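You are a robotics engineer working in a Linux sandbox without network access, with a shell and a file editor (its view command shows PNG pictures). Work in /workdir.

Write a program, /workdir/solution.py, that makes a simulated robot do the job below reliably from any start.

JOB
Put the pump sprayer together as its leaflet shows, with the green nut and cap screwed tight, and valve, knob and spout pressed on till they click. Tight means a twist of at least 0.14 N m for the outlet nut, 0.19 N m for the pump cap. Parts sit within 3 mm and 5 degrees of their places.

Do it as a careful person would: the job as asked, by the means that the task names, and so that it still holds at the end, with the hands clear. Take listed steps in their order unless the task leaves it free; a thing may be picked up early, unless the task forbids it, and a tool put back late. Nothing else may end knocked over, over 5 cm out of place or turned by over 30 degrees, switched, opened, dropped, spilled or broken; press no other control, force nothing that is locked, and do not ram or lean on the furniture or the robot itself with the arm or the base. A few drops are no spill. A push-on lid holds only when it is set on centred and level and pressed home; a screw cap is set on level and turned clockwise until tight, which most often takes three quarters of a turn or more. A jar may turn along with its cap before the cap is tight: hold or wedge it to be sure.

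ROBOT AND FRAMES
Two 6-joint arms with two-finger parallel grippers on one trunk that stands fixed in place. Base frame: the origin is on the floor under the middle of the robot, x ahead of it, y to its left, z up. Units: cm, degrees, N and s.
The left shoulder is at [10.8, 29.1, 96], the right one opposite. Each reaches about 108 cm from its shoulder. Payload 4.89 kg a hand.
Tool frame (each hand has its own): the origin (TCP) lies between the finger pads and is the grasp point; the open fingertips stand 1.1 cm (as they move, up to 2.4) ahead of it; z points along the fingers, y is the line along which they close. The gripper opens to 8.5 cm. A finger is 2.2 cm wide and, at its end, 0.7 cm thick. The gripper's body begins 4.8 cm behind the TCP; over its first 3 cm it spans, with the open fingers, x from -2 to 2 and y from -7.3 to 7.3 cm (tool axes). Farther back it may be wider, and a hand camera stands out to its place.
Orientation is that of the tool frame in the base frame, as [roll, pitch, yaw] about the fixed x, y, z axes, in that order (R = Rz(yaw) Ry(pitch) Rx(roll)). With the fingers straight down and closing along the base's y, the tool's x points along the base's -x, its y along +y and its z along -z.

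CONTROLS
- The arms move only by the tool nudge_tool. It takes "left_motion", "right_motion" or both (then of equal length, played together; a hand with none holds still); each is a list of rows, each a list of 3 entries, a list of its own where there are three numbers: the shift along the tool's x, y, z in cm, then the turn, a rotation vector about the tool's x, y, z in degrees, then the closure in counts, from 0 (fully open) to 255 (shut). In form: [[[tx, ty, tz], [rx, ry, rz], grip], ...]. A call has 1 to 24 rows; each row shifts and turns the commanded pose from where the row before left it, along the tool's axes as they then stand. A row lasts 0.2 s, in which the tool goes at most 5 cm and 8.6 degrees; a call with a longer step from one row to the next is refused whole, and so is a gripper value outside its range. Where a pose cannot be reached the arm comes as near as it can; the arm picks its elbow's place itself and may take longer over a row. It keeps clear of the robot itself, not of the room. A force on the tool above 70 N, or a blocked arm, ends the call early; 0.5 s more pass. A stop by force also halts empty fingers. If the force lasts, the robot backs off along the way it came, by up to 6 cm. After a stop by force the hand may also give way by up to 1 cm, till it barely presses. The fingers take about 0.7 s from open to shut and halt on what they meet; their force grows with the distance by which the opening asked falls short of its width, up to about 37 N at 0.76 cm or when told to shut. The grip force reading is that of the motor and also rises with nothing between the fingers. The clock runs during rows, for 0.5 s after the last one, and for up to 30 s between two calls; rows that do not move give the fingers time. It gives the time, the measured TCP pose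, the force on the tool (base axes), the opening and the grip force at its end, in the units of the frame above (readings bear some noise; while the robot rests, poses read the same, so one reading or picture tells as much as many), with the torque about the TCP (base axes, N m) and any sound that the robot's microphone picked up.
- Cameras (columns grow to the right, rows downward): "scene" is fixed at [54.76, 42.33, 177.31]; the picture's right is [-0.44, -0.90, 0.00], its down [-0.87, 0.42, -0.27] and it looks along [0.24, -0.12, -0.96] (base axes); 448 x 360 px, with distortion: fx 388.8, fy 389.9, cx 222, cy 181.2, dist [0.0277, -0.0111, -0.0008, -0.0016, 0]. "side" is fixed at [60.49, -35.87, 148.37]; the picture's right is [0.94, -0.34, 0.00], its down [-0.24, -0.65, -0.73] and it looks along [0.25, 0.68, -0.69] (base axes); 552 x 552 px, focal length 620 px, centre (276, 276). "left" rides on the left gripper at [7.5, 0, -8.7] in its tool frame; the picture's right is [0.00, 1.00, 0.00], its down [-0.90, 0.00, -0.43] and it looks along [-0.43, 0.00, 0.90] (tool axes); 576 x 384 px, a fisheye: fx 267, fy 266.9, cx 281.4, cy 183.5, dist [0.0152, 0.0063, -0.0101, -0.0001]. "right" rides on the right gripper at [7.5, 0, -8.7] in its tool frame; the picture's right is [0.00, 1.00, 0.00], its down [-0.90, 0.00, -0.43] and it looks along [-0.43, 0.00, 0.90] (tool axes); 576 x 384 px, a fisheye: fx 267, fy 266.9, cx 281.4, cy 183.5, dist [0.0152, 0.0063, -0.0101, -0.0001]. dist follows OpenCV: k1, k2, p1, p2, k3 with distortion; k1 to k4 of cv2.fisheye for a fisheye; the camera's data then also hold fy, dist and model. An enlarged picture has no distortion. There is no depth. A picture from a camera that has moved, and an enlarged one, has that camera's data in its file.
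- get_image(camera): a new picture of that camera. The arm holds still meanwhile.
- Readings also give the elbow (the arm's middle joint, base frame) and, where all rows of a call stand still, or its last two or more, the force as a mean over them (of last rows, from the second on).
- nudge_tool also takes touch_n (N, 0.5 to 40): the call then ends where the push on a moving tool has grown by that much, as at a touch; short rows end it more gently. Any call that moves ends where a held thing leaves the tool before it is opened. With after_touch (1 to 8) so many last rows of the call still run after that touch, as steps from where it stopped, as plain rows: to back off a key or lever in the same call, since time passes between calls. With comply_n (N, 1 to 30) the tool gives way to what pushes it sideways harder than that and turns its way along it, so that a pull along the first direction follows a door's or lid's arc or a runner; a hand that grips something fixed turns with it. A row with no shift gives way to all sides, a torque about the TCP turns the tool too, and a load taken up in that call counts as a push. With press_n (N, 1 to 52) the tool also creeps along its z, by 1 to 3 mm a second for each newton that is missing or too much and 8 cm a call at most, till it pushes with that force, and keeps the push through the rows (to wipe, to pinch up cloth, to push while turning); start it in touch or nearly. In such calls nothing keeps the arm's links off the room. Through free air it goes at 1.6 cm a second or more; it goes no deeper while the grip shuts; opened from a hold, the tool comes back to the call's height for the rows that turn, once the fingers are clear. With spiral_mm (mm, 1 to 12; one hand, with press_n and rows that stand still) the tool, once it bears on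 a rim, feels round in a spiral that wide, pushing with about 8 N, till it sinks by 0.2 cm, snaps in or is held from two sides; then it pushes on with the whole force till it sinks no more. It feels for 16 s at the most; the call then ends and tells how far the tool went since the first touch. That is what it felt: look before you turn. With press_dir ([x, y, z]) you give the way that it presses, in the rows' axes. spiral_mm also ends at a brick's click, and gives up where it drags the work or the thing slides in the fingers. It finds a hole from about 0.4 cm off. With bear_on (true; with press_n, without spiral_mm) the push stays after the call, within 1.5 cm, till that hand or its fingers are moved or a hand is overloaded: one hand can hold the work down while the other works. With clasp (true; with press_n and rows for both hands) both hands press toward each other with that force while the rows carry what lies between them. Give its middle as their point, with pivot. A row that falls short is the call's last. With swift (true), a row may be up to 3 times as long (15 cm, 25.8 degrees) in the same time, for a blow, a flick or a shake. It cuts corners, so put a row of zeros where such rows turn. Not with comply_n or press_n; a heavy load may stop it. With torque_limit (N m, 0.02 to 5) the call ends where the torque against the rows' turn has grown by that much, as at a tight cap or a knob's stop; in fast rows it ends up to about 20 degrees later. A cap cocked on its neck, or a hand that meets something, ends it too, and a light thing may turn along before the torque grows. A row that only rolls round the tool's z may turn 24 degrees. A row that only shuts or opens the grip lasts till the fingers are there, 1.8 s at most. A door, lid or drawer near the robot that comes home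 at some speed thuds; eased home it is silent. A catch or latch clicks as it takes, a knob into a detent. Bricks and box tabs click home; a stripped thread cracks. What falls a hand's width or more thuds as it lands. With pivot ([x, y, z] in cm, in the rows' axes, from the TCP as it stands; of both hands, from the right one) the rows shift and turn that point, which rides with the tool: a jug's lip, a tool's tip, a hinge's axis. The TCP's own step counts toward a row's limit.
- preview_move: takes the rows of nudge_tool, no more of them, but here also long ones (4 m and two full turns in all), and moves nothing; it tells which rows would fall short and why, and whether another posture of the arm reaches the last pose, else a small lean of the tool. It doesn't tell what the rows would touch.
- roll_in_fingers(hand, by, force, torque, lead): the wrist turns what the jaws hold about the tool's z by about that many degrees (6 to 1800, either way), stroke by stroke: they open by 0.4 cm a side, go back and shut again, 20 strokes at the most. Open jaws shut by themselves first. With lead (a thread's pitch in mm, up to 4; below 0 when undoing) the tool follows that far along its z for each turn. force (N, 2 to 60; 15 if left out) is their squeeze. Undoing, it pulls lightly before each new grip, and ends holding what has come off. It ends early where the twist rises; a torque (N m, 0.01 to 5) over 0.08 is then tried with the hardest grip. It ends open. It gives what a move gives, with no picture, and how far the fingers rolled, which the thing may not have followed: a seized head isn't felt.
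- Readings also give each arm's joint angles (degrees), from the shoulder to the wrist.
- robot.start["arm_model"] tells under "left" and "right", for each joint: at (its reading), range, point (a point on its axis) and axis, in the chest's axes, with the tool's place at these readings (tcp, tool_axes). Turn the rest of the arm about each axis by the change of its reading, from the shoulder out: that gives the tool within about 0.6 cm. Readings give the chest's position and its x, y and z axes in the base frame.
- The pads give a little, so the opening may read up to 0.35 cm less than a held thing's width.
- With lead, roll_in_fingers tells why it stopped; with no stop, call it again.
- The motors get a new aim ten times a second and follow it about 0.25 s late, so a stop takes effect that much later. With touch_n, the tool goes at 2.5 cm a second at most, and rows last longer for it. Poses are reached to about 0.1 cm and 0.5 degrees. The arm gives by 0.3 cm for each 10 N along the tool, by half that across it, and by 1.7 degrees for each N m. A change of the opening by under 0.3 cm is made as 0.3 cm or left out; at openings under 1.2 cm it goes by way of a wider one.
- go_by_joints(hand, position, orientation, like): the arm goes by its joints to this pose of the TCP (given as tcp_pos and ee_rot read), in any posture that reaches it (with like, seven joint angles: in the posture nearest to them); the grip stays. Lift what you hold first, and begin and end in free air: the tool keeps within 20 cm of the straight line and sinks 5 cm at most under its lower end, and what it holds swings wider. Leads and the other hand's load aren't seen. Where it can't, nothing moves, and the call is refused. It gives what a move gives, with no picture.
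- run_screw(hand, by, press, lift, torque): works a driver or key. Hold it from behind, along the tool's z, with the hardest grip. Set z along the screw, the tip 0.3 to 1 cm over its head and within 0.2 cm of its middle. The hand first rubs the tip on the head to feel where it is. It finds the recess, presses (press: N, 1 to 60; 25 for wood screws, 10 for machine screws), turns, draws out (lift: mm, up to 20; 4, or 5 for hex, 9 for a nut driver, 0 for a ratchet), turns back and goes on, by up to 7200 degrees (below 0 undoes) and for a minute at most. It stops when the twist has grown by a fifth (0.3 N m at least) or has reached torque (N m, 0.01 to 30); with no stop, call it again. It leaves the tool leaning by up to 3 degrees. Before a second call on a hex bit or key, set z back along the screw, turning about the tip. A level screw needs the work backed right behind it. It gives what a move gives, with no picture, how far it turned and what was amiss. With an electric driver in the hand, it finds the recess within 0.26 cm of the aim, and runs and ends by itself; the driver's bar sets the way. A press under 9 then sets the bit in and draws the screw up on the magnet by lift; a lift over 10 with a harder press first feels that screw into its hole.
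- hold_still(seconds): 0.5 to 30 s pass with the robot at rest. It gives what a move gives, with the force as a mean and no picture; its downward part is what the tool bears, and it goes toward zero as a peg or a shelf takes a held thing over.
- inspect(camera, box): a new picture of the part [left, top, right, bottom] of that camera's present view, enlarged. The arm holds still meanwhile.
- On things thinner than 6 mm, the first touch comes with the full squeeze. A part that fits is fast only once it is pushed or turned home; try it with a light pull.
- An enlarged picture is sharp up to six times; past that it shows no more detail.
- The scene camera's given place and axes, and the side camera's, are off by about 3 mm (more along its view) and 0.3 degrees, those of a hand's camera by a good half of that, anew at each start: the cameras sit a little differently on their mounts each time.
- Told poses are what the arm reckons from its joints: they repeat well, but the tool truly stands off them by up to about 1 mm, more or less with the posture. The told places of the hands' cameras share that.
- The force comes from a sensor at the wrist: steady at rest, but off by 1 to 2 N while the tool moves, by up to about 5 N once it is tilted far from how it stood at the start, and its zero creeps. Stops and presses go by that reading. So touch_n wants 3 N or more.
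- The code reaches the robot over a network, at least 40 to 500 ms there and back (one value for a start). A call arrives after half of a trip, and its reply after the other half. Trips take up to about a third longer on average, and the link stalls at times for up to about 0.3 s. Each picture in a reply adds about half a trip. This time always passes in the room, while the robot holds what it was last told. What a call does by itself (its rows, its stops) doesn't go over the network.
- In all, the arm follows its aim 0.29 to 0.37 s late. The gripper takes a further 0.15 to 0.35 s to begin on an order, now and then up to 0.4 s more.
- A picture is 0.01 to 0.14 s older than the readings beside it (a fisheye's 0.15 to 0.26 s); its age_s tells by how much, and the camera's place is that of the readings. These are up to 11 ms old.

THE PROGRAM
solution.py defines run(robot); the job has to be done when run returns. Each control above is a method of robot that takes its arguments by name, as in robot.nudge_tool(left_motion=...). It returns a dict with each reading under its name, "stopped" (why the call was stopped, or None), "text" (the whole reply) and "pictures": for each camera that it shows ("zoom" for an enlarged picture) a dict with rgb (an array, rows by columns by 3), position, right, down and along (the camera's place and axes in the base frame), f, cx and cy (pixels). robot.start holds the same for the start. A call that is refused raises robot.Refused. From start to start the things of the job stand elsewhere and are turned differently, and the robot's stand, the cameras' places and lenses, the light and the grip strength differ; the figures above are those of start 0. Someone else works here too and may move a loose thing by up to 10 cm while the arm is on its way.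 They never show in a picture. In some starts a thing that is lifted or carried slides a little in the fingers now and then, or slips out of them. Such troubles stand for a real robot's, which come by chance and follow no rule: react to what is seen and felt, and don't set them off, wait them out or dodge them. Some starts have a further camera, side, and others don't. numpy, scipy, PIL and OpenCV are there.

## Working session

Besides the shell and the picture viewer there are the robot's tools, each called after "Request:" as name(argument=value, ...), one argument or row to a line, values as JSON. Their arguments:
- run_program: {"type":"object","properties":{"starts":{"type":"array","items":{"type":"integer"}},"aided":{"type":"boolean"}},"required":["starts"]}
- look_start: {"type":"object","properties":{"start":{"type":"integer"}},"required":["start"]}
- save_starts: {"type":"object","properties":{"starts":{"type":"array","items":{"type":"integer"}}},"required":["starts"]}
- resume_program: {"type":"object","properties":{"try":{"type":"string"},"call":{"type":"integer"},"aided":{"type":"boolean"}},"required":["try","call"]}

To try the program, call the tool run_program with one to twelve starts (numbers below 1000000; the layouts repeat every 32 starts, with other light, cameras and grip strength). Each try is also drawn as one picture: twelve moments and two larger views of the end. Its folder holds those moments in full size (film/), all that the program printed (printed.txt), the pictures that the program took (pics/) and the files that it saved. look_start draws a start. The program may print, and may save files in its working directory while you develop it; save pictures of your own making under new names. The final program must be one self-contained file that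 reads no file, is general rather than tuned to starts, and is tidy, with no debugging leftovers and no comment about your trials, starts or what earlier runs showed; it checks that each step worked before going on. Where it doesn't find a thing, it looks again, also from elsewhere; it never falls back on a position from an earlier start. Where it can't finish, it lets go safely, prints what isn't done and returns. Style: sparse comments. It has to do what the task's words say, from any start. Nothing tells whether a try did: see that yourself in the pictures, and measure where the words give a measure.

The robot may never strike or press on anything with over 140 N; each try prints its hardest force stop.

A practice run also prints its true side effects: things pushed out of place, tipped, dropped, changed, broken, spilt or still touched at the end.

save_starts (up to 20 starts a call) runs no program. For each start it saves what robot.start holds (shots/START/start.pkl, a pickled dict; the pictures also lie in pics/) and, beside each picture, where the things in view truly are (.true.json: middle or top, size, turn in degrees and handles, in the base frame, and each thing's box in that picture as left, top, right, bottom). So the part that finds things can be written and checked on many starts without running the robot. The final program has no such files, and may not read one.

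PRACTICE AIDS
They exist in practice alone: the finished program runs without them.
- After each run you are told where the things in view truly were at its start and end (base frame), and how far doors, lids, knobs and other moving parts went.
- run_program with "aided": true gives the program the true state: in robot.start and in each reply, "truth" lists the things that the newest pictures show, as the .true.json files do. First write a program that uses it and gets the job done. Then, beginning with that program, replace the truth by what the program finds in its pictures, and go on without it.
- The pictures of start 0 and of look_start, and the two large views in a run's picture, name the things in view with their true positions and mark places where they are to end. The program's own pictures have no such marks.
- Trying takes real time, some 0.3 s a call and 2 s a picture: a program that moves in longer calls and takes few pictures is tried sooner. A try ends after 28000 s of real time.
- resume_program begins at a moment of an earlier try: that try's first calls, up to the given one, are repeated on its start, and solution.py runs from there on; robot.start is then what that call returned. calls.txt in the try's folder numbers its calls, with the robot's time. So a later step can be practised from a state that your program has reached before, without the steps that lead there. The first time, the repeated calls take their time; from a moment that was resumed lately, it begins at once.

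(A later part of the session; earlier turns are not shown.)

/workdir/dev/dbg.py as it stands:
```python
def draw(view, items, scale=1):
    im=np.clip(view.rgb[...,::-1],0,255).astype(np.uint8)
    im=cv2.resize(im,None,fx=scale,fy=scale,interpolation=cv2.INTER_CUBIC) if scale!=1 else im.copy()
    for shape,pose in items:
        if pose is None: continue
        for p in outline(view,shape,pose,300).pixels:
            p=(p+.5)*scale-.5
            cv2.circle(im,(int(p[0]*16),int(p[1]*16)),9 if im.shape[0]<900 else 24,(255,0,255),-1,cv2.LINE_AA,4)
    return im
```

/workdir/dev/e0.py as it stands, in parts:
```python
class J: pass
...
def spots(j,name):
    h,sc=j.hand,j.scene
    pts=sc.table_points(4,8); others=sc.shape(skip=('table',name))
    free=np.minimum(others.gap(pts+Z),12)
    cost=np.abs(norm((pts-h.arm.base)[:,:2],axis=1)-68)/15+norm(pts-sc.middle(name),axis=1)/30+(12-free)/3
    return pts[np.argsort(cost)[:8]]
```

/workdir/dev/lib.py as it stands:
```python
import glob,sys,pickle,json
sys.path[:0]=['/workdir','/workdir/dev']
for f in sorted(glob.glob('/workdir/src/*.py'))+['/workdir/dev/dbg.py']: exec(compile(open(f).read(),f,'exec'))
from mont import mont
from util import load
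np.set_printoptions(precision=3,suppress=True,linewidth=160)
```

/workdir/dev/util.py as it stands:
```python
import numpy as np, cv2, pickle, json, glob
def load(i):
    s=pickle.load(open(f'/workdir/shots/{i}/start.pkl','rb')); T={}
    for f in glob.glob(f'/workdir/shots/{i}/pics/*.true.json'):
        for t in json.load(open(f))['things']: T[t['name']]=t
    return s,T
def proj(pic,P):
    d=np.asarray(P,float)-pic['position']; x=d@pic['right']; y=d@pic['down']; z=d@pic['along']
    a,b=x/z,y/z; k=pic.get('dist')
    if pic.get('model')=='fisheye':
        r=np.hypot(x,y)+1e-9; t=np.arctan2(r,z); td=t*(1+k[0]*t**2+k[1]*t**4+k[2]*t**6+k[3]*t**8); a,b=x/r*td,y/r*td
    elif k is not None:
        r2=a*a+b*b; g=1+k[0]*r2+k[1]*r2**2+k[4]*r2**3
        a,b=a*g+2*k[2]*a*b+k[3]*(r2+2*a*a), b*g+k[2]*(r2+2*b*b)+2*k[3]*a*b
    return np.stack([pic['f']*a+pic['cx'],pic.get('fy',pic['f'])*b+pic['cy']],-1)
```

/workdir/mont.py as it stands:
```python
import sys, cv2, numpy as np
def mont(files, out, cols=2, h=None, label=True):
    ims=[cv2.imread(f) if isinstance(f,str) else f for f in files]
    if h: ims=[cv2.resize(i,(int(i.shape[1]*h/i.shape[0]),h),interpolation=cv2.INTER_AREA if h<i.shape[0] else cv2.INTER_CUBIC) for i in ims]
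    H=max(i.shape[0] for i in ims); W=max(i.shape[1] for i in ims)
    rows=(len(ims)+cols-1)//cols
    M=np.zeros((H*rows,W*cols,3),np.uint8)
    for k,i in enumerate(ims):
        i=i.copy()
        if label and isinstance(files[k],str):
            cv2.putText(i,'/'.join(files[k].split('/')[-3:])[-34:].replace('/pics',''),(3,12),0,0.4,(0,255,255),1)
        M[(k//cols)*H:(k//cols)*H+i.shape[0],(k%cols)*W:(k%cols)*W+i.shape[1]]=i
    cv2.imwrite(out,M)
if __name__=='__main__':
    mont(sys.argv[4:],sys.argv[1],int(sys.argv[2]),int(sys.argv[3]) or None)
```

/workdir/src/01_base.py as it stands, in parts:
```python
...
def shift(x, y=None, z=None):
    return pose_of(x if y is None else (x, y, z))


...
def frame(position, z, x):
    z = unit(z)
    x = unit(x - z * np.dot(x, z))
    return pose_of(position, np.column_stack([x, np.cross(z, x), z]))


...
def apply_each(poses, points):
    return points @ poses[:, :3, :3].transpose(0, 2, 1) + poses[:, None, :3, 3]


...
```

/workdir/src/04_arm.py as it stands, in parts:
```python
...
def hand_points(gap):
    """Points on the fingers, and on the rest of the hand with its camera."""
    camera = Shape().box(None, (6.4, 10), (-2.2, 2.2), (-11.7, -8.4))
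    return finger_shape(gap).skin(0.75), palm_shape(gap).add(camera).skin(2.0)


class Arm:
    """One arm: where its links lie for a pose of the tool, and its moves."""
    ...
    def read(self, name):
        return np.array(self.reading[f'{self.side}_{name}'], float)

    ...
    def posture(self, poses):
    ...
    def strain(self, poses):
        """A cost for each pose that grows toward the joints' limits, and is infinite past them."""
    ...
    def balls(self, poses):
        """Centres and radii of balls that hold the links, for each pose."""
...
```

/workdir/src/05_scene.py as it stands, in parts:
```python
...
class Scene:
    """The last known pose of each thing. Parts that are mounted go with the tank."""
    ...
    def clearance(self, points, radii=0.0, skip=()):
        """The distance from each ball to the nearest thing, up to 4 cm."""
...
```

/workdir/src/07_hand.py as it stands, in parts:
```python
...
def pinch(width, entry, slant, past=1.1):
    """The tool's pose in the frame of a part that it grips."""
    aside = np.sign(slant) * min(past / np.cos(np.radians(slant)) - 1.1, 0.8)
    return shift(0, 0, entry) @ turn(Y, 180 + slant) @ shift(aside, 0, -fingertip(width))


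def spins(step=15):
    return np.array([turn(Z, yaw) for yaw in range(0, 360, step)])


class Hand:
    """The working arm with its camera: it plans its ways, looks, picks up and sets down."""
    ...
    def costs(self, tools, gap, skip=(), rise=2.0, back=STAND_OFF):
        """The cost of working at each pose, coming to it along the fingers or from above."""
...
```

```bash
cd /workdir && cat >> dev/lib.py <<'E'
def offline(path):
    global BLOB
    import base64
    st=pickle.load(open(path,'rb'))
    class RB: pass
    rb=RB(); rb.start=dict(st['start'],pictures={k:dict(f=f,cx=cx,cy=cy,rgb=np.zeros(sh,np.uint8)) for k,(f,cx,cy,sh) in st['lens'].items()})
    for s,(aim,c) in zip(('left','right'),st['arms']):
        rb.start.update({s+'_tcp_pos':aim[:3,3],s+'_ee_rot':Rotation.from_matrix(aim[:3,:3]).as_euler('xyz',degrees=True),s+'_finger_gap':8.5*(1-c/255)})
    sc=Scene(); sc.poses=st['poses']; sc.mounted=st['mounted']
    h=Hand(rb,Arm(rb,st['side']),sc); h.held,h.hold,h.width=st['held']
    return h,sc
E
python3 - <<'E'
exec(open('/workdir/dev/lib.py').read())
h,sc=offline('runs/010_start8/state_tube.pkl')
part=sc.poses['nut']; print(part)
part=frame(part[:3,3],part[:3,2],Z)
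for sl in (45,-45):
  hold=pinch(2.9,.8,sl,1.15); tools=part@spins(180)@hold
  print(tools[:,:3,2],h.arm.strain(tools),h.arm.posture(tools).roll)
  f,p=(apply_each(tools,q) for q in hand_points(3.9))
  print(f[...,2].min(1),sc.clearance(f,skip=('nut','table')).min(1),sc.clearance(p,skip=('nut',)).min(1),sc.clearance(*h.arm.balls(tools),skip=('nut',)).min(1))
E
```

```text
[[-0.     0.993 -0.121 63.205]
 [ 0.    -0.121 -0.993 13.671]
 [-1.    -0.    -0.    73.45 ]
 [ 0.     0.     0.     1.   ]]
[[ 0.086  0.702 -0.707]
 [ 0.086  0.702  0.707]] [0.347   inf] [-121.884  -58.116]
[72.371 70.216] [3.725 3.632] [ 2.556 -1.93 ] [  1.773 -11.698]
[[ 0.086  0.702  0.707]
 [ 0.086  0.702 -0.707]] [inf  0.] [121.884  58.116]
[70.216 72.371] [3.632 3.725] [-1.93   2.915] [-11.698   1.773]
```

```bash
cd /workdir && python3 - <<'E'
exec(open('/workdir/dev/lib.py').read()); exec(open('/workdir/dev/e0.py').read())
h,sc=offline('runs/010_start8/state_tube.pkl')
j=J(); j.hand=h; j.scene=sc
print(spots(j,'nut'))
S=np.array([shift(p)@s for p in spots(j,'nut') for s in spins(30)])
hold=pinch(2.9,.8,45,1.15); print(h.costs(S@hold,3.9,('nut',)))
f,p=(apply_each(S@hold,q) for q in hand_points(3.9)); print(f[...,2].min(1)[:3],p[...,2].min(1)[:3])
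E
```

```text
[[65.443  8.807 72.002]
 [69.366  8.813 72.002]
 [69.359 12.813 72.002]
 [69.353 16.813 72.002]
 [65.436 12.807 72.002]
 [92.898 12.852 72.002]
 [69.346 20.813 72.002]
 [92.891 16.852 72.002]]
[0.344 0.056 0.    0.082 0.478   inf 0.94  0.396 0.051   inf   inf   inf   inf 0.163 0.16  1.083 0.474   inf 0.965 0.424   inf   inf   inf   inf   inf 0.255
 1.343 1.916 0.414 0.969   inf 0.471 0.084   inf   inf   inf   inf 1.343   inf 1.255 0.786 0.944   inf 1.469 0.199 1.011   inf   inf 0.263 0.389 0.287 0.175
 0.46  2.03  1.148 0.68  0.07    inf   inf 0.54    inf   inf   inf   inf   inf   inf   inf 0.584   inf   inf   inf   inf 1.344 1.747 1.512 0.897 1.541 2.059
   inf 1.415 1.311 1.64  1.139 0.679   inf   inf   inf 1.709   inf   inf   inf 0.625 0.18    inf   inf   inf]
[72.467 72.467 72.467] [75.012 75.012 75.012]
```

```bash
cd /workdir; cat build.sh; wc -l src/*.py dev/*.py; cat src/01_base.py src/02_shapes.py
```

```text
#!/bin/bash
# usage: build.sh [dev files...]  -> solution.py
cd /workdir; cat src/*.py "$@" > solution.py; python3 -m py_compile solution.py && wc -l solution.py
  114 src/01_base.py
  185 src/02_shapes.py
  252 src/03_vision.py
  173 src/04_arm.py
  151 src/05_scene.py
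   68 src/06_eyes.py
  197 src/07_hand.py
    9 dev/dbg.py
   59 dev/e0.py
   16 dev/e1.py
   15 dev/gather.py
   59 dev/hooks.py
   17 dev/lib.py
   60 dev/meas.py
   20 dev/pano.py
    4 dev/state.py
   15 dev/util.py
   43 dev/x0.py
 1457 total
"""Puts the pump sprayer together in the order of its leaflet.

Things are found by fitting their known shapes to pictures: roughly from the scene
camera, finely from the working hand's camera, which is first calibrated on the tank.
Lengths are in cm, angles in degrees, and poses are 4 x 4 matrices in the base frame.
"""
import functools
import itertools
import time
from collections import namedtuple

import cv2
import numpy as np
from scipy.ndimage import gaussian_filter1d
from scipy.optimize import least_squares
from scipy.spatial.transform import Rotation

TABLE_Z = 72.0
X, Y, Z = np.eye(3)
HOME = np.eye(4)
inv = np.linalg.inv
norm = np.linalg.norm


class Trouble(Exception):
    """A step went wrong, and may be tried again."""


# ---------------------------------------------------------------- geometry

def unit(v):
    v = np.asarray(v, float)
    return v / np.maximum(norm(v, axis=-1, keepdims=True), 1e-12)


def pose_of(position, rotation=np.eye(3)):
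    pose = np.eye(4)
    pose[:3, :3], pose[:3, 3] = rotation, position
    return pose


def shift(x, y=None, z=None):
    return pose_of(x if y is None else (x, y, z))


def turn(axis, degrees, about=(0, 0, 0)):
    rotation = cv2.Rodrigues(unit(axis) * np.radians(degrees))[0]
    return pose_of(about - rotation @ np.asarray(about, float), rotation)


def twist(move):
    """The pose for a shift and a rotation vector in degrees."""
    return pose_of(move[:3], cv2.Rodrigues(np.radians(move[3:]))[0])


def frame(position, z, x):
    z = unit(z)
    x = unit(x - z * np.dot(x, z))
    return pose_of(position, np.column_stack([x, np.cross(z, x), z]))


def standing(x, y, yaw=0.0, z=TABLE_Z):
    return shift(x, y, z) @ turn(Z, yaw)


def apply(pose, points):
    return np.asarray(points, float) @ pose[:3, :3].T + pose[:3, 3]


def apply_each(poses, points):
    return points @ poses[:, :3, :3].transpose(0, 2, 1) + poses[:, None, :3, 3]


def angle(u, v):
    return np.degrees(np.arccos(np.clip(np.sum(unit(u) * unit(v), axis=-1), -1, 1)))


def wrap(degrees):
    return (degrees + 180) % 360 - 180


def heading(v):
    return np.degrees(np.arctan2(v[1], v[0]))


def level(degrees):
    return np.array([np.cos(np.radians(degrees)), np.sin(np.radians(degrees)), 0.0])


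def rotation_between(a, b):
    """The rotation vector from pose a to pose b, in a's axes."""
    return Rotation.from_matrix(a[:3, :3].T @ b[:3, :3]).as_rotvec(degrees=True)


def distance(a, b):
    return norm(a[:3, 3] - b[:3, 3])


def upright(pose):
    """The pose with its z axis turned up by the shortest way."""
    axis = np.cross(pose[:3, 2], Z)
    return turn(axis if norm(axis) > 1e-9 else X, angle(pose[:3, 2], Z), pose[:3, 3]) @ pose


def straight(a, b, step=4.5):
    """Evenly spaced poses on the straight way from a to b, without a itself."""
    way, spin = b[:3, 3] - a[:3, 3], rotation_between(a, b)
    count = int(max(norm(way) / step, norm(spin) / 8.3)) + 1
    return [shift(way * s) @ a @ twist(np.r_[0, 0, 0, spin * s])
            for s in np.arange(1, count + 1) / count]


def ramp(value, low, high):
    return np.clip((value - low) / (high - low), 0, 1)


# ---------------------------------------------------------------- shapes

def circle(radius, z, count=48):
    a = np.arange(count) * 2 * np.pi / count
    return np.stack([radius * np.cos(a), radius * np.sin(a), np.full(count, z)], 1)


class Shape:
    """Convex hulls and rims that show in pictures; boxes and rods that are in the way.

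    Each hull and rim has a cue: a colour, 'dark' or 'light' against its
    surroundings, or 'edge' for any contrast.
    """

    def __init__(self):
        self.hulls, self.rims, self.solids = [], [], []

    def lathe(self, cue, *profile, at=HOME):
        for (r0, z0), (r1, z1) in zip(profile, profile[1:]):
            if z1 > z0:
                self.hulls.append((cue, apply(at, np.vstack([circle(r0, z0), circle(r1, z1)]))))
                self.rod(max(r0, r1), z0, z1, at)
        return self

    def rod(self, radius, z0, z1, at=HOME):
        half = np.array([radius, radius, (z1 - z0) / 2])
        self.solids.append((True, at @ shift(0, 0, (z0 + z1) / 2), half))
        return self

    def box(self, cue, xs, ys, zs, at=HOME):
        corners = np.array(list(itertools.product(xs, ys, zs)), float)
        if cue:
            self.hulls.append((cue, apply(at, corners)))
        self.solids.append((False, at @ shift(corners.mean(0)), np.ptp(corners, axis=0) / 2))
        return self

    def rim(self, cue, radius, z, at=HOME):
        self.rims.append((cue, apply(at, circle(radius, z)), at[:3, 2]))
        return self

    def add(self, other, at=HOME):
        self.hulls += [(cue, apply(at, points)) for cue, points in other.hulls]
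        self.rims += [(cue, apply(at, points), at[:3, :3] @ up) for cue, points, up in other.rims]
        self.solids += [(is_rod, at @ pose, half) for is_rod, pose, half in other.solids]
        return self

    @property
    def corners(self):
        return np.vstack([points for _, points in self.hulls])

    @property
    def middle(self):
        corners = self.corners
        return (corners.min(0) + corners.max(0)) / 2

    @property
    def extent(self):
        return norm(self.corners - self.middle, axis=1).max()

    def skin(self, spacing):
        """Points all over the solids."""
        points = []
        for is_rod, pose, half in self.solids:
            lines = [np.linspace(-h, h, int(np.ceil(2 * h / spacing)) + 1) for h in half]
            grid = np.array(list(itertools.product(*lines)))
            grid = grid[(np.abs(grid) > half - 1e-6).any(1)]
            if is_rod:
                grid[:, :2] = unit(grid[:, :2]) * np.abs(grid[:, :2]).max(1, keepdims=True)
            points.append(apply(pose, grid))
        return np.vstack(points)

    def gap(self, points):
        """The signed distance from each point to the nearest solid."""
        flat = np.reshape(points, (-1, 3))
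        best = np.full(len(flat), 99.0)
        for is_rod, pose, half in self.solids:
            x, y, z = np.abs(pose[:3, :3].T @ (flat - pose[:3, 3]).T)
            if is_rod:
                out = np.array([np.sqrt(x * x + y * y) - half[0], z - half[2]])
            else:
                out = np.array([x, y, z]) - half[:, None]
            outside = np.sqrt((np.maximum(out, 0) ** 2).sum(0))
            best = np.minimum(best, outside + np.minimum(out.max(0), 0))
        return best.reshape(np.shape(points)[:-1])

    def crossed(self, eye, points, grow=0.0, until=1.0):
        """Whether the sight line to each point meets a solid before that share of its length."""
        hit = np.zeros(len(points), bool)
        for is_rod, pose, half in self.solids:
            start = (eye - pose[:3, 3]) @ pose[:3, :3]
            way = (points - eye) @ pose[:3, :3] + 1e-9
            size = half + grow
            ends = np.sort([(-size - start) / way, (size - start) / way], axis=0)
            first, last = ends[0].max(1), ends[1].min(1)
            if is_rod:
                a, b = (way[:, :2] ** 2).sum(1), way[:, :2] @ start[:2]
                root = b * b - a * (start[:2] @ start[:2] - size[0] ** 2)
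                spread = np.sqrt(np.maximum(root, 0))
                first = np.maximum(first, (-b - spread) / a)
                last = np.minimum(last, (-b + spread) / a)
            hit |= (first < last) & (first < until) & (last > 0)
        return hit


def ring_shape():
    shape = Shape()
    loops = [circle(r, z, 24) for r in (2.16, 2.81) for z in (0, 0.75)]
    for i in range(24):
        shape.hulls.append(('orange', np.vstack([loop[[i - 1, i]] for loop in loops])))
    for i in range(12):
        shape.box(None, (2.15, 2.8), (-0.66, 0.66), (0, 0.75), turn(Z, 30 * i))
    return shape


def tank_shape():
    shape = Shape().lathe('light', (5.9, 0), (6.2, 0.3), (6.2, 9.3), (5.6, 10.4))
    shape.rim('edge', 5.6, 10.4)
    shape.lathe('light', (2.05, 10.4), (2.05, 13.0)).rim('light', 2.05, 13.0)
    shape.rim('dark', 1.6, 12.9)
    for boss in (OUTLET, VALVE_BOSS):
        shape.lathe('light', (0.9, 10.4), (0.9, 12.0), at=boss).rim('light', 0.9, 12.0, boss)
        shape.rim('dark', 0.5, 11.9, boss)
    bends = np.array([(5.5, 0, 8.1), (9.4, 0, 8.1), (11.0, 0, 6.6), (11.0, 0, 3.7), (9.4, 0, 2.2),
                      (5.5, 0, 2.2)])
    for a, b in zip(bends, bends[1:]):
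        shape.lathe('light', (1.15, -0.4), (1.15, norm(b - a) + 0.4), at=frame(a, b - a, Y))
    return shape


def block_shape():
    shape = Shape().box('wood', (-3.2, 3.2), (-9.75, 9.75), (0, 7.5))
    for hole, radius in ((TUBE_HOLE, 0.55), (PLUNGER_HOLE, 1.27), (BARREL_HOLE, 1.65)):
        shape.rim('dark', radius, 7.5, hole)
    return shape


def leaflet_shape():
    lean = turn(Y, 27.5)
    shape = Shape().box('light', (0, 0.2), (-21, 21), (0, 29.6), lean)
    return shape.box(None, (0, 5), (-21, 21), (3, 28), lean).box(None, (0, 19), (-21, 21), (0, 1))


def table_shape():
    """The wall stands along the table's left edge, and a cluttered bench on its right."""
    shape = Shape().box(None, (-33.5, 33.5), (-34, 34), (-4, 0))
    shape.hulls.append(('edge', np.array([[x, y, 0.0] for x in (-33.5, 33.5) for y in (-34, 34)])))
    shape.box(None, (-200, 200), (34.6, 60), (-72, 200))
    shape.box(None, (-25, 60), (-130, -35), (-72, 1)).box(None, (0, 60), (-130, -40), (0, 12))
    return shape.box(None, (-27, 60), (-130, -48), (0, 28))


TABLE_HALF = (33.5, 34.0)
OUTLET, VALVE_BOSS = shift(-4.6, 0, 0), shift(0, -4.6, 0)
TUBE_HOLE, PLUNGER_HOLE, BARREL_HOLE = shift(0, -6.25, 0), shift(0, 0.2, 0), shift(0, 6.9, 0)
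NOZZLE = shift(0, 0, 2.73) @ turn(Y, 76)

SHAPES = {
    'table': table_shape(),
    'leaflet': leaflet_shape(),
    'block': block_shape(),
    'tank': tank_shape(),
    'rest': Shape().lathe('wood', (2.79, 0), (2.79, 0.57), (1.2, 0.57), (1.2, 2.4))
                   .rim('edge', 1.2, 2.4).rim('dark', 0.51, 2.3),
    'tube': Shape().lathe('blue', (0.2, 0), (0.3, 0.2), (0.3, 10.0), (0.43, 10.3), (0.43, 10.8),
                          (0.85, 10.8), (0.85, 11.7), (0.75, 11.8)),
    'nut': Shape().lathe('green', (1.45, 0), (1.45, 2.35), (1.23, 2.35), (1.23, 3.96))
                  .rim('dark', 0.5, 3.86),
    'valve': Shape().lathe('red', (1.25, 0), (1.25, 1.8), (0.6, 1.8), (0.6, 2.57), (0.95, 2.57),
                           (0.95, 3.05), (0.81, 3.2)),
    'ring': ring_shape(),
    'barrel': Shape().lathe('edge', (1.52, 0), (1.52, 9.0), (2.04, 9.0), (2.04, 9.9))
                     .rim('edge', 2.04, 9.9).rim('dark', 1.2, 9.8),
    'plunger': Shape().lathe('edge', (1.15, 0), (1.15, 1.0), (0.6, 1.0), (0.6, 13.4), (0.44, 13.7))
                      .rim('edge', 0.44, 13.7),
    'cap': Shape().lathe('green', (2.59, 0), (2.59, 3.1)).rim('edge', 2.59, 3.1)
                  .rim('dark', 0.65, 3.0),
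    'knob': Shape().lathe('yellow', (1.38, 0), (1.38, 1.76), (2.09, 1.76), (2.09, 2.57), (1.4, 3.0)),
    'spout': Shape().lathe('dark', (0.26, 0), (0.45, 0.36), (0.45, 1.4), (1.04, 1.4), (1.04, 3.56),
                           (0.93, 3.73))
                    .lathe('green', (0.58, 3.73), (0.58, 4.0))
                    .lathe('dark', (0.44, 0.6), (0.44, 2.4), at=NOZZLE)
                    .lathe('brass', (0.6, 2.4), (0.6, 3.27), (0.29, 3.77), at=NOZZLE),
}
```

```bash
cd /workdir; cat src/03_vision.py src/04_arm.py
```

```text
# ---------------------------------------------------------------- vision

# hue, its tolerance, and the saturation from which a colour counts
COLOURS = {'green': (121, 28, 0.16), 'yellow': (53, 9, 0.35), 'orange': (21, 9, 0.3),
           'red': (2, 10, 0.25), 'blue': (214, 25, 0.2), 'wood': (36, 10, 0.25),
           'brass': (42, 14, 0.35)}

Outline = namedtuple('Outline', 'points pixels normals cues share')
Fit = namedtuple('Fit', 'pose score')
NO_FIT = Fit(None, 0.0)


def cue_map(cue, rgb):
    """An image that is higher inside what has this cue than around it."""
    if cue in COLOURS:
        hue, tolerance, least = COLOURS[cue]
        hues, saturation, value = cv2.split(cv2.cvtColor(np.maximum(rgb, 0), cv2.COLOR_RGB2HSV))
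        saturation = saturation * value / (value + 8)
        return (ramp(np.abs(wrap(hues - hue)), 1.3 * tolerance, 0.7 * tolerance)
                * ramp(saturation, 0.6 * least, least + 0.25))[..., None]
    if cue == 'edge':
        return np.log(np.maximum(rgb, 0) + 6) * 1.5
    light = np.log(np.maximum(rgb.mean(-1, keepdims=True), 0) + 6)
    return light * 2 if cue == 'light' else -light


def stitch(tiles):
    """One picture of enlarged ones that overlap, with their exposures evened out."""
    focal = tiles[0]['f']
    warps = [np.array([[1, 0, -t['cx']], [0, 1, -t['cy']]]) * focal / t['f'] for t in tiles]
    low = np.min([warp[:, 2] for warp in warps], 0)
    high = np.max([warp @ [*t['rgb'].shape[1::-1], 1] for warp, t in zip(warps, tiles)], 0)
    width, height = (high - low).astype(int)
    whole, filled = np.zeros((height, width, 3), np.float32), np.zeros((height, width), bool)
    for warp, tile in zip(warps, tiles):
        warp[:, 2] -= low
        padded = np.dstack([tile['rgb'], np.ones(tile['rgb'].shape[:2])]).astype(np.float32)
        placed = cv2.warpAffine(padded, warp, (width, height))
        rgb, covered = placed[..., :3], placed[..., 3] > 0.99
        shared = covered & filled
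        if shared.any():
            rgb = rgb * whole[shared].mean() / rgb[shared].mean()
        whole[covered & ~filled] = rgb[covered & ~filled]
        filled |= covered
    return dict(tiles[0], rgb=whole, cx=-low[0], cy=-low[1])


class View:
    """A picture without distortion, with what hides things in it."""

    def __init__(self, picture, white=1.0, mount=np.zeros(6)):
        self.rgb = (picture['rgb'] / white).astype(np.float32)
        self.focal, self.centre = picture['f'], np.array([picture['cx'], picture['cy']])
        self.size = np.array(self.rgb.shape[1::-1])
        self.told = frame(picture['position'], picture['along'], np.array(picture['right']))
        self.pose = self.told @ twist(mount)
        self.robot, self.things = Shape(), Shape()
        self.cache = {}

    @property
    def eye(self):
        return self.pose[:3, 3]

    def project(self, points):
        local = (points - self.eye) @ self.pose[:3, :3]
        return local[..., :2] / np.maximum(local[..., 2:], 0.5) * self.focal + self.centre

    def ray(self, pixels):
        flat = (np.asarray(pixels) - self.centre) / self.focal
        return np.concatenate([flat, np.ones_like(flat[..., :1])], -1) @ self.pose[:3, :3].T

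    def on_plane(self, pixels, z):
        ray = self.ray(pixels)
        return self.eye + ray * (z - self.eye[2]) / np.minimum(ray[..., 2:], -0.02)

    def scale(self, point):
        """Pixels for each cm at that point."""
        return self.focal / max((point - self.eye) @ self.pose[:3, 2], 0.5)

    def sample(self, pixels):
        return cv2.remap(self.rgb, pixels.astype(np.float32), None, cv2.INTER_LINEAR,
                         borderMode=cv2.BORDER_REPLICATE)

    def shows(self, points):
        pixels = self.project(points)
        inside = ((pixels > 4) & (pixels < self.size - 5)).all(1)
        margin = 0.2 + 0.006 * norm(points.mean(0) - self.eye)
        behind = 1 + 4 / norm(points - self.eye, axis=1)
        return (inside & ~self.robot.crossed(self.eye, points, margin, behind)
                & ~self.things.crossed(self.eye, points, -0.03, 1 - (behind - 1) / 30))

    def slopes(self, cue, step):
        """Gradients of a cue at a coarser resolution, with their strength levelled off."""
        if (cue, step) not in self.cache:
            small = cv2.GaussianBlur(self.rgb, (0, 0), 0.4 * step)[::step, ::step]
            image = cue_map(cue, np.ascontiguousarray(small))
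            slope = np.stack([np.gradient(image, axis=1), np.gradient(image, axis=0)], -1)
            strength = norm(slope, axis=-1)
            slope = np.take_along_axis(slope, strength.argmax(-1)[..., None, None], 2)[:, :, 0]
            self.cache[cue, step] = -slope / (strength.max(-1, keepdims=True) + 0.07)
        return self.cache[cue, step]


def outline(view, shape, pose, count=200):
    """Visible points on a shape's outline and rims, with their outward normals in the picture."""
    loops = []
    for cue, points, *up in shape.hulls + shape.rims:
        if up and angle(pose[:3, :3] @ up[0], view.eye - apply(pose, points[0])) > 80:
            continue
        pixels = view.project(apply(pose, points)).astype(np.float32)
        order = cv2.convexHull(pixels, returnPoints=False)[:, 0]
        loops.append((cue, points[order], pixels[order]))
    starts, ends = (np.vstack([np.roll(loop[1], k, 0) for loop in loops]) for k in (0, -1))
    tails, heads = (np.vstack([np.roll(loop[2], k, 0) for loop in loops]) for k in (0, -1))
    owner = np.concatenate([np.full(len(loop[1]), i) for i, loop in enumerate(loops)])
    is_hole = np.array([False] * len(shape.hulls) + [cue == 'dark' for cue, *_ in shape.rims])
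    lengths = norm(heads - tails, axis=1) * np.where(is_hole[owner], 3, 1) + 1e-9
    passed = np.cumsum(lengths)
    marks = np.arange(0.1, passed[-1], max(passed[-1] / (4 * count), 1.0))
    edge = np.searchsorted(passed, marks)
    part = 1 - (passed[edge] - marks) / lengths[edge]
    points = starts[edge] + part[:, None] * (ends - starts)[edge]
    normals = unit((heads - tails)[edge][:, ::-1] * [1, -1])
    placed = apply(pose, points)
    pixels = view.project(placed)

    keep = np.ones(len(points), bool)
    is_rim = owner[edge] >= len(shape.hulls)
    probes = pixels + 0.6 * normals
    for _, _, loop in loops[:len(shape.hulls)]:
        near = np.flatnonzero(keep & ~is_rim & ((probes > loop.min(0)) & (probes < loop.max(0))).all(1))
        sides = (np.roll(loop, -1, 0) - loop)[:, ::-1] * [1, -1]
        keep[near] = (probes[near] @ sides.T - (loop * sides).sum(1)).max(1) > 0
    if is_rim.any():
        keep[is_rim] = ~shape.crossed(apply(inv(pose), view.eye), points[is_rim], -0.13)
    chosen = np.flatnonzero(keep)
    chosen = chosen[np.linspace(0, len(chosen) - 1, min(count, len(chosen))).astype(int)]
    seen = view.shows(placed[chosen])
    chosen = chosen[seen]
    cues = np.array([loop[0] for loop in loops])[owner[edge[chosen]]]
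    return Outline(points[chosen], pixels[chosen], normals[chosen], cues, seen.mean())


def find_edges(view, line, reach):
    """For each outline point, how far out along its normal the edge lies, and how clear it is."""
    pitch = max(0.5, reach / 12)
    steps = np.arange(-1 - round(reach / pitch) - 5, round(reach / pitch) + 7) * pitch
    along = line.normals[:, ::-1] * [1, -1]
    strips = line.pixels[:, None] + steps[:, None] * line.normals[:, None]
    profile = sum(view.sample(strips + k * along[:, None]) for k in (-1.2, 0, 1.2)) / 3
    score = np.zeros(profile.shape[:2])
    for cue in set(line.cues):
        rows = line.cues == cue
        slope = -gaussian_filter1d(cue_map(cue, profile[rows]), 1.5, axis=1, order=1)
        score[rows] = np.abs(slope).max(-1) if cue == 'edge' else np.maximum(slope[..., 0], 0)
    score /= score + 0.04
    peak = (score >= np.roll(score, 1, 1)) & (score >= np.roll(score, -1, 1))
    rank = score * peak * np.exp(-0.35 * (steps / reach) ** 2) * (np.abs(steps) <= reach + pitch)
    rows, best = np.arange(len(score)), rank.argmax(1)
    clarity = score[rows, best] * (rank[rows, best] > 0)

    contrast = norm(gaussian_filter1d(profile, 1.5, axis=1, order=1), axis=-1)
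    around = np.clip(best[:, None] + np.arange(-3, 4), 1, len(steps) - 2)
    best = around[rows, contrast[rows[:, None], around].argmax(1)]
    a, b, c = (contrast[rows, best + k] for k in (-1, 0, 1))
    fraction = np.clip(0.5 * (a - c) / np.minimum(a - 2 * b + c, -1e-6), -0.5, 0.5)
    return steps[best] + pitch * fraction, clarity


def refine(views, shape, guess, slack, axes=np.eye(3), reach=0.25):
    """Moves a pose onto the edges. Slack is how far it may be off along and about the axes."""
    pivot = pose_of(apply(guess, shape.middle), axes)
    move, pose = np.zeros(6), guess
    prior = np.diag(1 / np.square(np.asarray(slack, float)))
    for narrowing in (1, 0.7, 0.45, 0.3, 0.15, 0.1, 0.1):
        slopes, offsets, weights, widths, shares = [], [], [], [], []
        for view in views:
            line = outline(view, shape, pose)
            shares.append(line.share)
            if len(line.points) < 8:
                continue
            width = max(1.5, reach * narrowing * view.scale(pivot[:3, 3]))
            offset, clarity = find_edges(view, line, width)
            placed = apply(pose, line.points)
            depth = (placed - view.eye) @ view.pose[:3, 2]
            inward = -((line.pixels - view.centre) * line.normals).sum(1)
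            push = np.c_[line.normals * view.focal, inward] / depth[:, None] @ view.pose[:3, :3].T
            swing = np.radians(np.cross(placed - pivot[:3, 3], push))
            slopes.append(np.c_[push @ axes, swing @ axes])
            offsets.append(offset)
            weights.append(clarity)
            widths.append(np.full(len(offset), width))
        if not slopes:
            return NO_FIT
        slopes = np.vstack(slopes)
        offsets, weights, widths = map(np.concatenate, (offsets, weights, widths))
        step = np.zeros(6)
        for _ in range(4):
            miss = offsets - slopes @ step
            weight = 0.3 * (weights / (1 + (3 * miss / widths) ** 2)) ** 2
            step = np.linalg.solve(slopes.T * weight @ slopes + prior,
                                   slopes.T @ (weight * offsets) - prior @ move)
        move = move + step
        pose = pivot @ twist(move) @ inv(pivot) @ guess
    found = np.abs(offsets - slopes @ step) < 1.2
    return Fit(pose, np.mean(found * ramp(weights, 0.1, 0.4)) * min(1, 0.5 + max(shares)))


def match(view, shape, guess, spread, keep_height=True, detail=30):
    """Slides a pose's outline over the picture; gives the best score and the pose moved there."""
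    middle = apply(guess, shape.middle)
    scale = view.scale(middle)
    step = max(1, round(scale / np.clip(detail / shape.extent, detail / 20, detail / 2.7)))
    line = outline(view, shape, guess, 110)
    if line.share < 0.2:
        return 0.0, guess
    span = int(min(spread * scale / step, 150)) + 1
    score = np.zeros((2 * span + 1, 2 * span + 1), np.float32)
    for cue in set(line.cues):
        padded = np.pad(view.slopes(cue, step), ((span, span + 1), (span, span + 1), (0, 0)))
        rows = line.cues == cue
        for (u, v), (a, b) in zip(np.round(line.pixels[rows] / step).astype(int), line.normals[rows]):
            window = padded[v:v + len(score), u:u + len(score)]
            agreement = window[..., 0] * a + window[..., 1] * b
            score += np.abs(agreement) if cue == 'edge' else np.maximum(agreement, -0.3)
    row, column = np.unravel_index(score.argmax(), score.shape)
    pixel = view.project(middle) + (np.array([column, row]) - span) * step
    if keep_height:
        moved = view.on_plane(pixel, middle[2])
    else:
        moved = view.eye + view.ray(pixel) * view.focal / scale
    return score.max() / len(line.points) * min(1, 0.5 + line.share), shift(moved - middle) @ guess


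def locate(view, shape, guesses, spread, slack, axes=np.eye(3), keep_height=True):
    """The best fit of a shape within that spread of any of the guesses."""
    for detail, kept in ((30, 8), (75, 3)):
        ranked = sorted((match(view, shape, guess, spread, keep_height, detail) for guess in guesses),
                        key=lambda item: -item[0])
        guesses = [pose for score, pose in ranked[:kept] if score > 0.7 * ranked[0][0]]
        spread = min(spread, 0.12 * shape.extent)
        if not guesses:
            return NO_FIT
    best = NO_FIT
    for guess in guesses:
        pose, support = refine([view], shape, guess, slack, axes, max(0.25, 0.03 * shape.extent))
        if support:
            score = (support + match(view, shape, pose, 0, keep_height, 75)[0]) / 2
            best = max(best, Fit(pose, score), key=lambda fit: fit.score)
    return best


# ---------------------------------------------------------------- the arm

UPPER_ARM, FOREARM, WRIST_SIDE, WRIST_OUT, HAND_LENGTH = 42.5, 39.2, 13.4, 10.0, 24.2
FULL_GAP = 8.5
CAMERA = frame((7.5, 0, -8.7), (-0.43, 0, 0.903), Y)

Posture = namedtuple('Posture', 'elbow wrist centre out across bend roll')


def fingertip(gap):
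    """How far the fingertips stand ahead of the TCP at that opening."""
    return np.sqrt(32.66 - (gap / 2 - 0.58) ** 2) - 3.33


def finger_shape(gap):
    shape, inner, tip = Shape(), gap / 2, fingertip(gap)
    for side in (HOME, turn(Z, 180)):
        shape.box(None, (-1.1, 1.1), (inner, inner + 0.7), (tip - 3.8, tip), side)
        shape.box(None, (-0.8, 0.8), (inner + 0.7, inner + 1.4), (tip - 4.2, tip - 0.6), side)
    return shape


def palm_shape(gap):
    shape, inner, tip = Shape(), gap / 2, fingertip(gap)
    for side in (HOME, turn(Z, 180)):
        shape.box(None, (-1.5, 1.5), (inner, inner + 3.2), (tip - 5.7, tip - 4.0), side)
        shape.box(None, (-2, 2), (inner, 6.1 + 0.15 * gap), (-9.5, tip - 5.7), side)
    shape.box(None, (-2, 2), (-4.2, 4.2), (-10.5, -4.8)).rod(3.8, -14, -8.4)
    return shape.box(None, (-5.4, -2.9), (-1.8, 1.8), (-12.2, -8.4))


@functools.lru_cache(None)
def hand_points(gap):
    """Points on the fingers, and on the rest of the hand with its camera."""
    camera = Shape().box(None, (6.4, 10), (-2.2, 2.2), (-11.7, -8.4))
    return finger_shape(gap).skin(0.75), palm_shape(gap).add(camera).skin(2.0)


class Arm:
    """One arm: where its links lie for a pose of the tool, and its moves."""

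    def __init__(self, robot, side):
        self.robot, self.side = robot, side
        self.reading = robot.start
        self.base = np.add(robot.start['arm_model'][side]['point'][0], robot.start['chest position'])
        self.offset = -WRIST_SIDE if side == 'left' else WRIST_SIDE
        self.aim = self.pose
        self.closure = round(255 * max(0, 1 - self.gap / FULL_GAP))

    def read(self, name):
        return np.array(self.reading[f'{self.side}_{name}'], float)

    @property
    def pose(self):
        rotation = Rotation.from_euler('xyz', self.read('ee_rot'), degrees=True)
        return pose_of(self.read('tcp_pos'), rotation.as_matrix())

    @property
    def gap(self):
        return float(self.read('finger_gap'))

    def posture(self, poses):
        poses = np.reshape(poses, (-1, 4, 4))
        x, y, z, position = poses[:, :3].transpose(2, 0, 1)
        centre = position - HAND_LENGTH * z
        away = centre - self.base
        pan = np.arctan2(away[:, 1], away[:, 0])
        pan -= np.arcsin(np.clip(self.offset / norm(away[:, :2], axis=1), -1, 1))
        ahead = np.stack([np.cos(pan), np.sin(pan), 0 * pan], 1)
        across = np.cross(Z, ahead)
        out = unit(np.cross(z, across))
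        wrist = centre - WRIST_OUT * out - self.offset * across
        far, high = ((wrist - self.base) * ahead).sum(1), wrist[:, 2] - self.base[2]
        cosine = (far ** 2 + high ** 2 - UPPER_ARM ** 2 - FOREARM ** 2) / (2 * UPPER_ARM * FOREARM)
        bend = np.arccos(np.clip(cosine, -1, 1))
        lift = np.arctan2(far, high) - np.arctan2(FOREARM * np.sin(bend),
                                                  UPPER_ARM + FOREARM * np.cos(bend))
        elbow = self.base + UPPER_ARM * (np.sin(lift)[:, None] * ahead + np.cos(lift)[:, None] * Z)
        roll = np.arctan2((y * out).sum(1), -(x * out).sum(1))
        return Posture(elbow, wrist, centre, out, across, np.degrees(bend), np.degrees(roll))

    def strain(self, poses):
        """A cost for each pose that grows toward the joints' limits, and is infinite past them."""
        poses = np.reshape(poses, (-1, 4, 4))
        posture = self.posture(poses)
        sideways = np.abs(angle(poses[:, :3, 2], posture.across) - 90)
        cost = (2 * ramp(posture.bend, 40, 10) ** 2 + ramp(posture.bend, 125, 150)
                + ramp(np.abs(posture.roll), 60, 165) ** 2 + ramp(sideways, 45, 65))
        within = ((posture.bend > 10) & (posture.bend < 150) & (np.abs(posture.roll) < 166)
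                  & (sideways < 65))
        return np.where(within, cost, np.inf)

    def balls(self, poses):
        """Centres and radii of balls that hold the links, for each pose."""
        poses = np.reshape(poses, (-1, 4, 4))
        posture = self.posture(poses)
        beside = self.offset * posture.across
        chains = ((poses[:, :3, 3] - 16 * poses[:, :3, 2], posture.centre, 3, 5.0),
                  (posture.centre, posture.wrist + beside, 3, 6.0),
                  (posture.wrist + beside, posture.wrist, 3, 6.8),
                  (posture.wrist, posture.elbow, 8, 5.5),
                  (posture.elbow, posture.elbow + beside, 3, 8.0))
        centres = [np.linspace(a, b, count, axis=1) for a, b, count, _ in chains]
        return np.hstack(centres), np.concatenate([[r] * count for *_, count, r in chains])

    def hand_shape(self):
        return Shape().add(finger_shape(self.gap), self.pose).add(palm_shape(self.gap), self.pose)

    def shape(self):
        shape = self.hand_shape()
        centres, radii = self.balls(self.pose)
        for centre, radius in zip(centres[0], 0.75 * radii):
            shape.rod(radius, -radius, radius, shift(centre))
        return shape

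    def rolled(self, pose, roll):
        """The pose turned about the tool's z till the last joint stands at that angle."""
        return pose @ turn(Z, roll - self.posture(pose).roll[0])

    def glide(self, a, b):
        """Poses from a to b on a straight way that keeps the last joint within its range."""
        first, last = self.posture([a, b]).roll
        axis, lean = np.cross(a[:3, 2], b[:3, 2]) + 1e-9, angle(a[:3, 2], b[:3, 2])
        count = int(max(distance(a, b) / 4.5, abs(last - first) / 8, lean / 8)) + 1
        while True:
            poses = [self.rolled(shift((b - a)[:3, 3] * s) @ turn(axis, lean * s, a[:3, 3]) @ a,
                                 first + (last - first) * s) for s in np.arange(count + 1) / count]
            if max(norm(rotation_between(*pair)) for pair in zip(poses, poses[1:])) < 8.3:
                return poses[1:]
            count += 1

    def follow(self, poses, **options):
        """Moves through the poses, a row for each; tells why it stopped early, if it did."""
        for first in range(0, len(poses), 24):
            rows = []
            for pose in poses[first:first + 24]:
                rows.append([apply(inv(self.aim), pose[:3, 3]).tolist(),
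                             rotation_between(self.aim, pose).tolist(), self.closure])
                self.aim = pose
            self.reading = self.robot.nudge_tool(**{f'{self.side}_motion': rows}, **options)
            if self.reading['stopped'] or 'press_n' in options:
                self.aim = self.pose
                if self.reading['stopped']:
                    return self.reading['stopped']
        self.track()
        return None

    def track(self):
        """Corrects the reckoned aim by what the motors' rounding doesn't explain."""
        pose = self.pose
        error = np.r_[(pose - self.aim)[:3, 3], self.aim[:3, :3] @ rotation_between(self.aim, pose)]
        rounding = np.repeat([0.06, 0.35], 3)
        excess = twist(error - np.clip(error, -rounding, rounding))
        self.aim = pose_of(self.aim[:3, 3] + excess[:3, 3], excess[:3, :3] @ self.aim[:3, :3])

    def slide(self, goal, step=4.5, **options):
        return self.follow(straight(self.aim, goal, step), **options)

    def set_gap(self, gap):
        closure = int(np.clip(round(255 * (1 - gap / FULL_GAP)), 0, 255))
        if closure != self.closure:
            self.closure = closure
            self.follow([self.aim])

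    def settle(self):
        self.reading = self.robot.hold_still(seconds=0.5)

    def tuck(self):
        """Draws the hand up and in toward the shoulder, out of the scene camera's way."""
        spot = self.base + 29 * unit((self.aim[:3, 3] - self.base) * [1, 1, 0]) + 16 * Z
        return self.rolled(frame(spot, -Z, X), 0)
```

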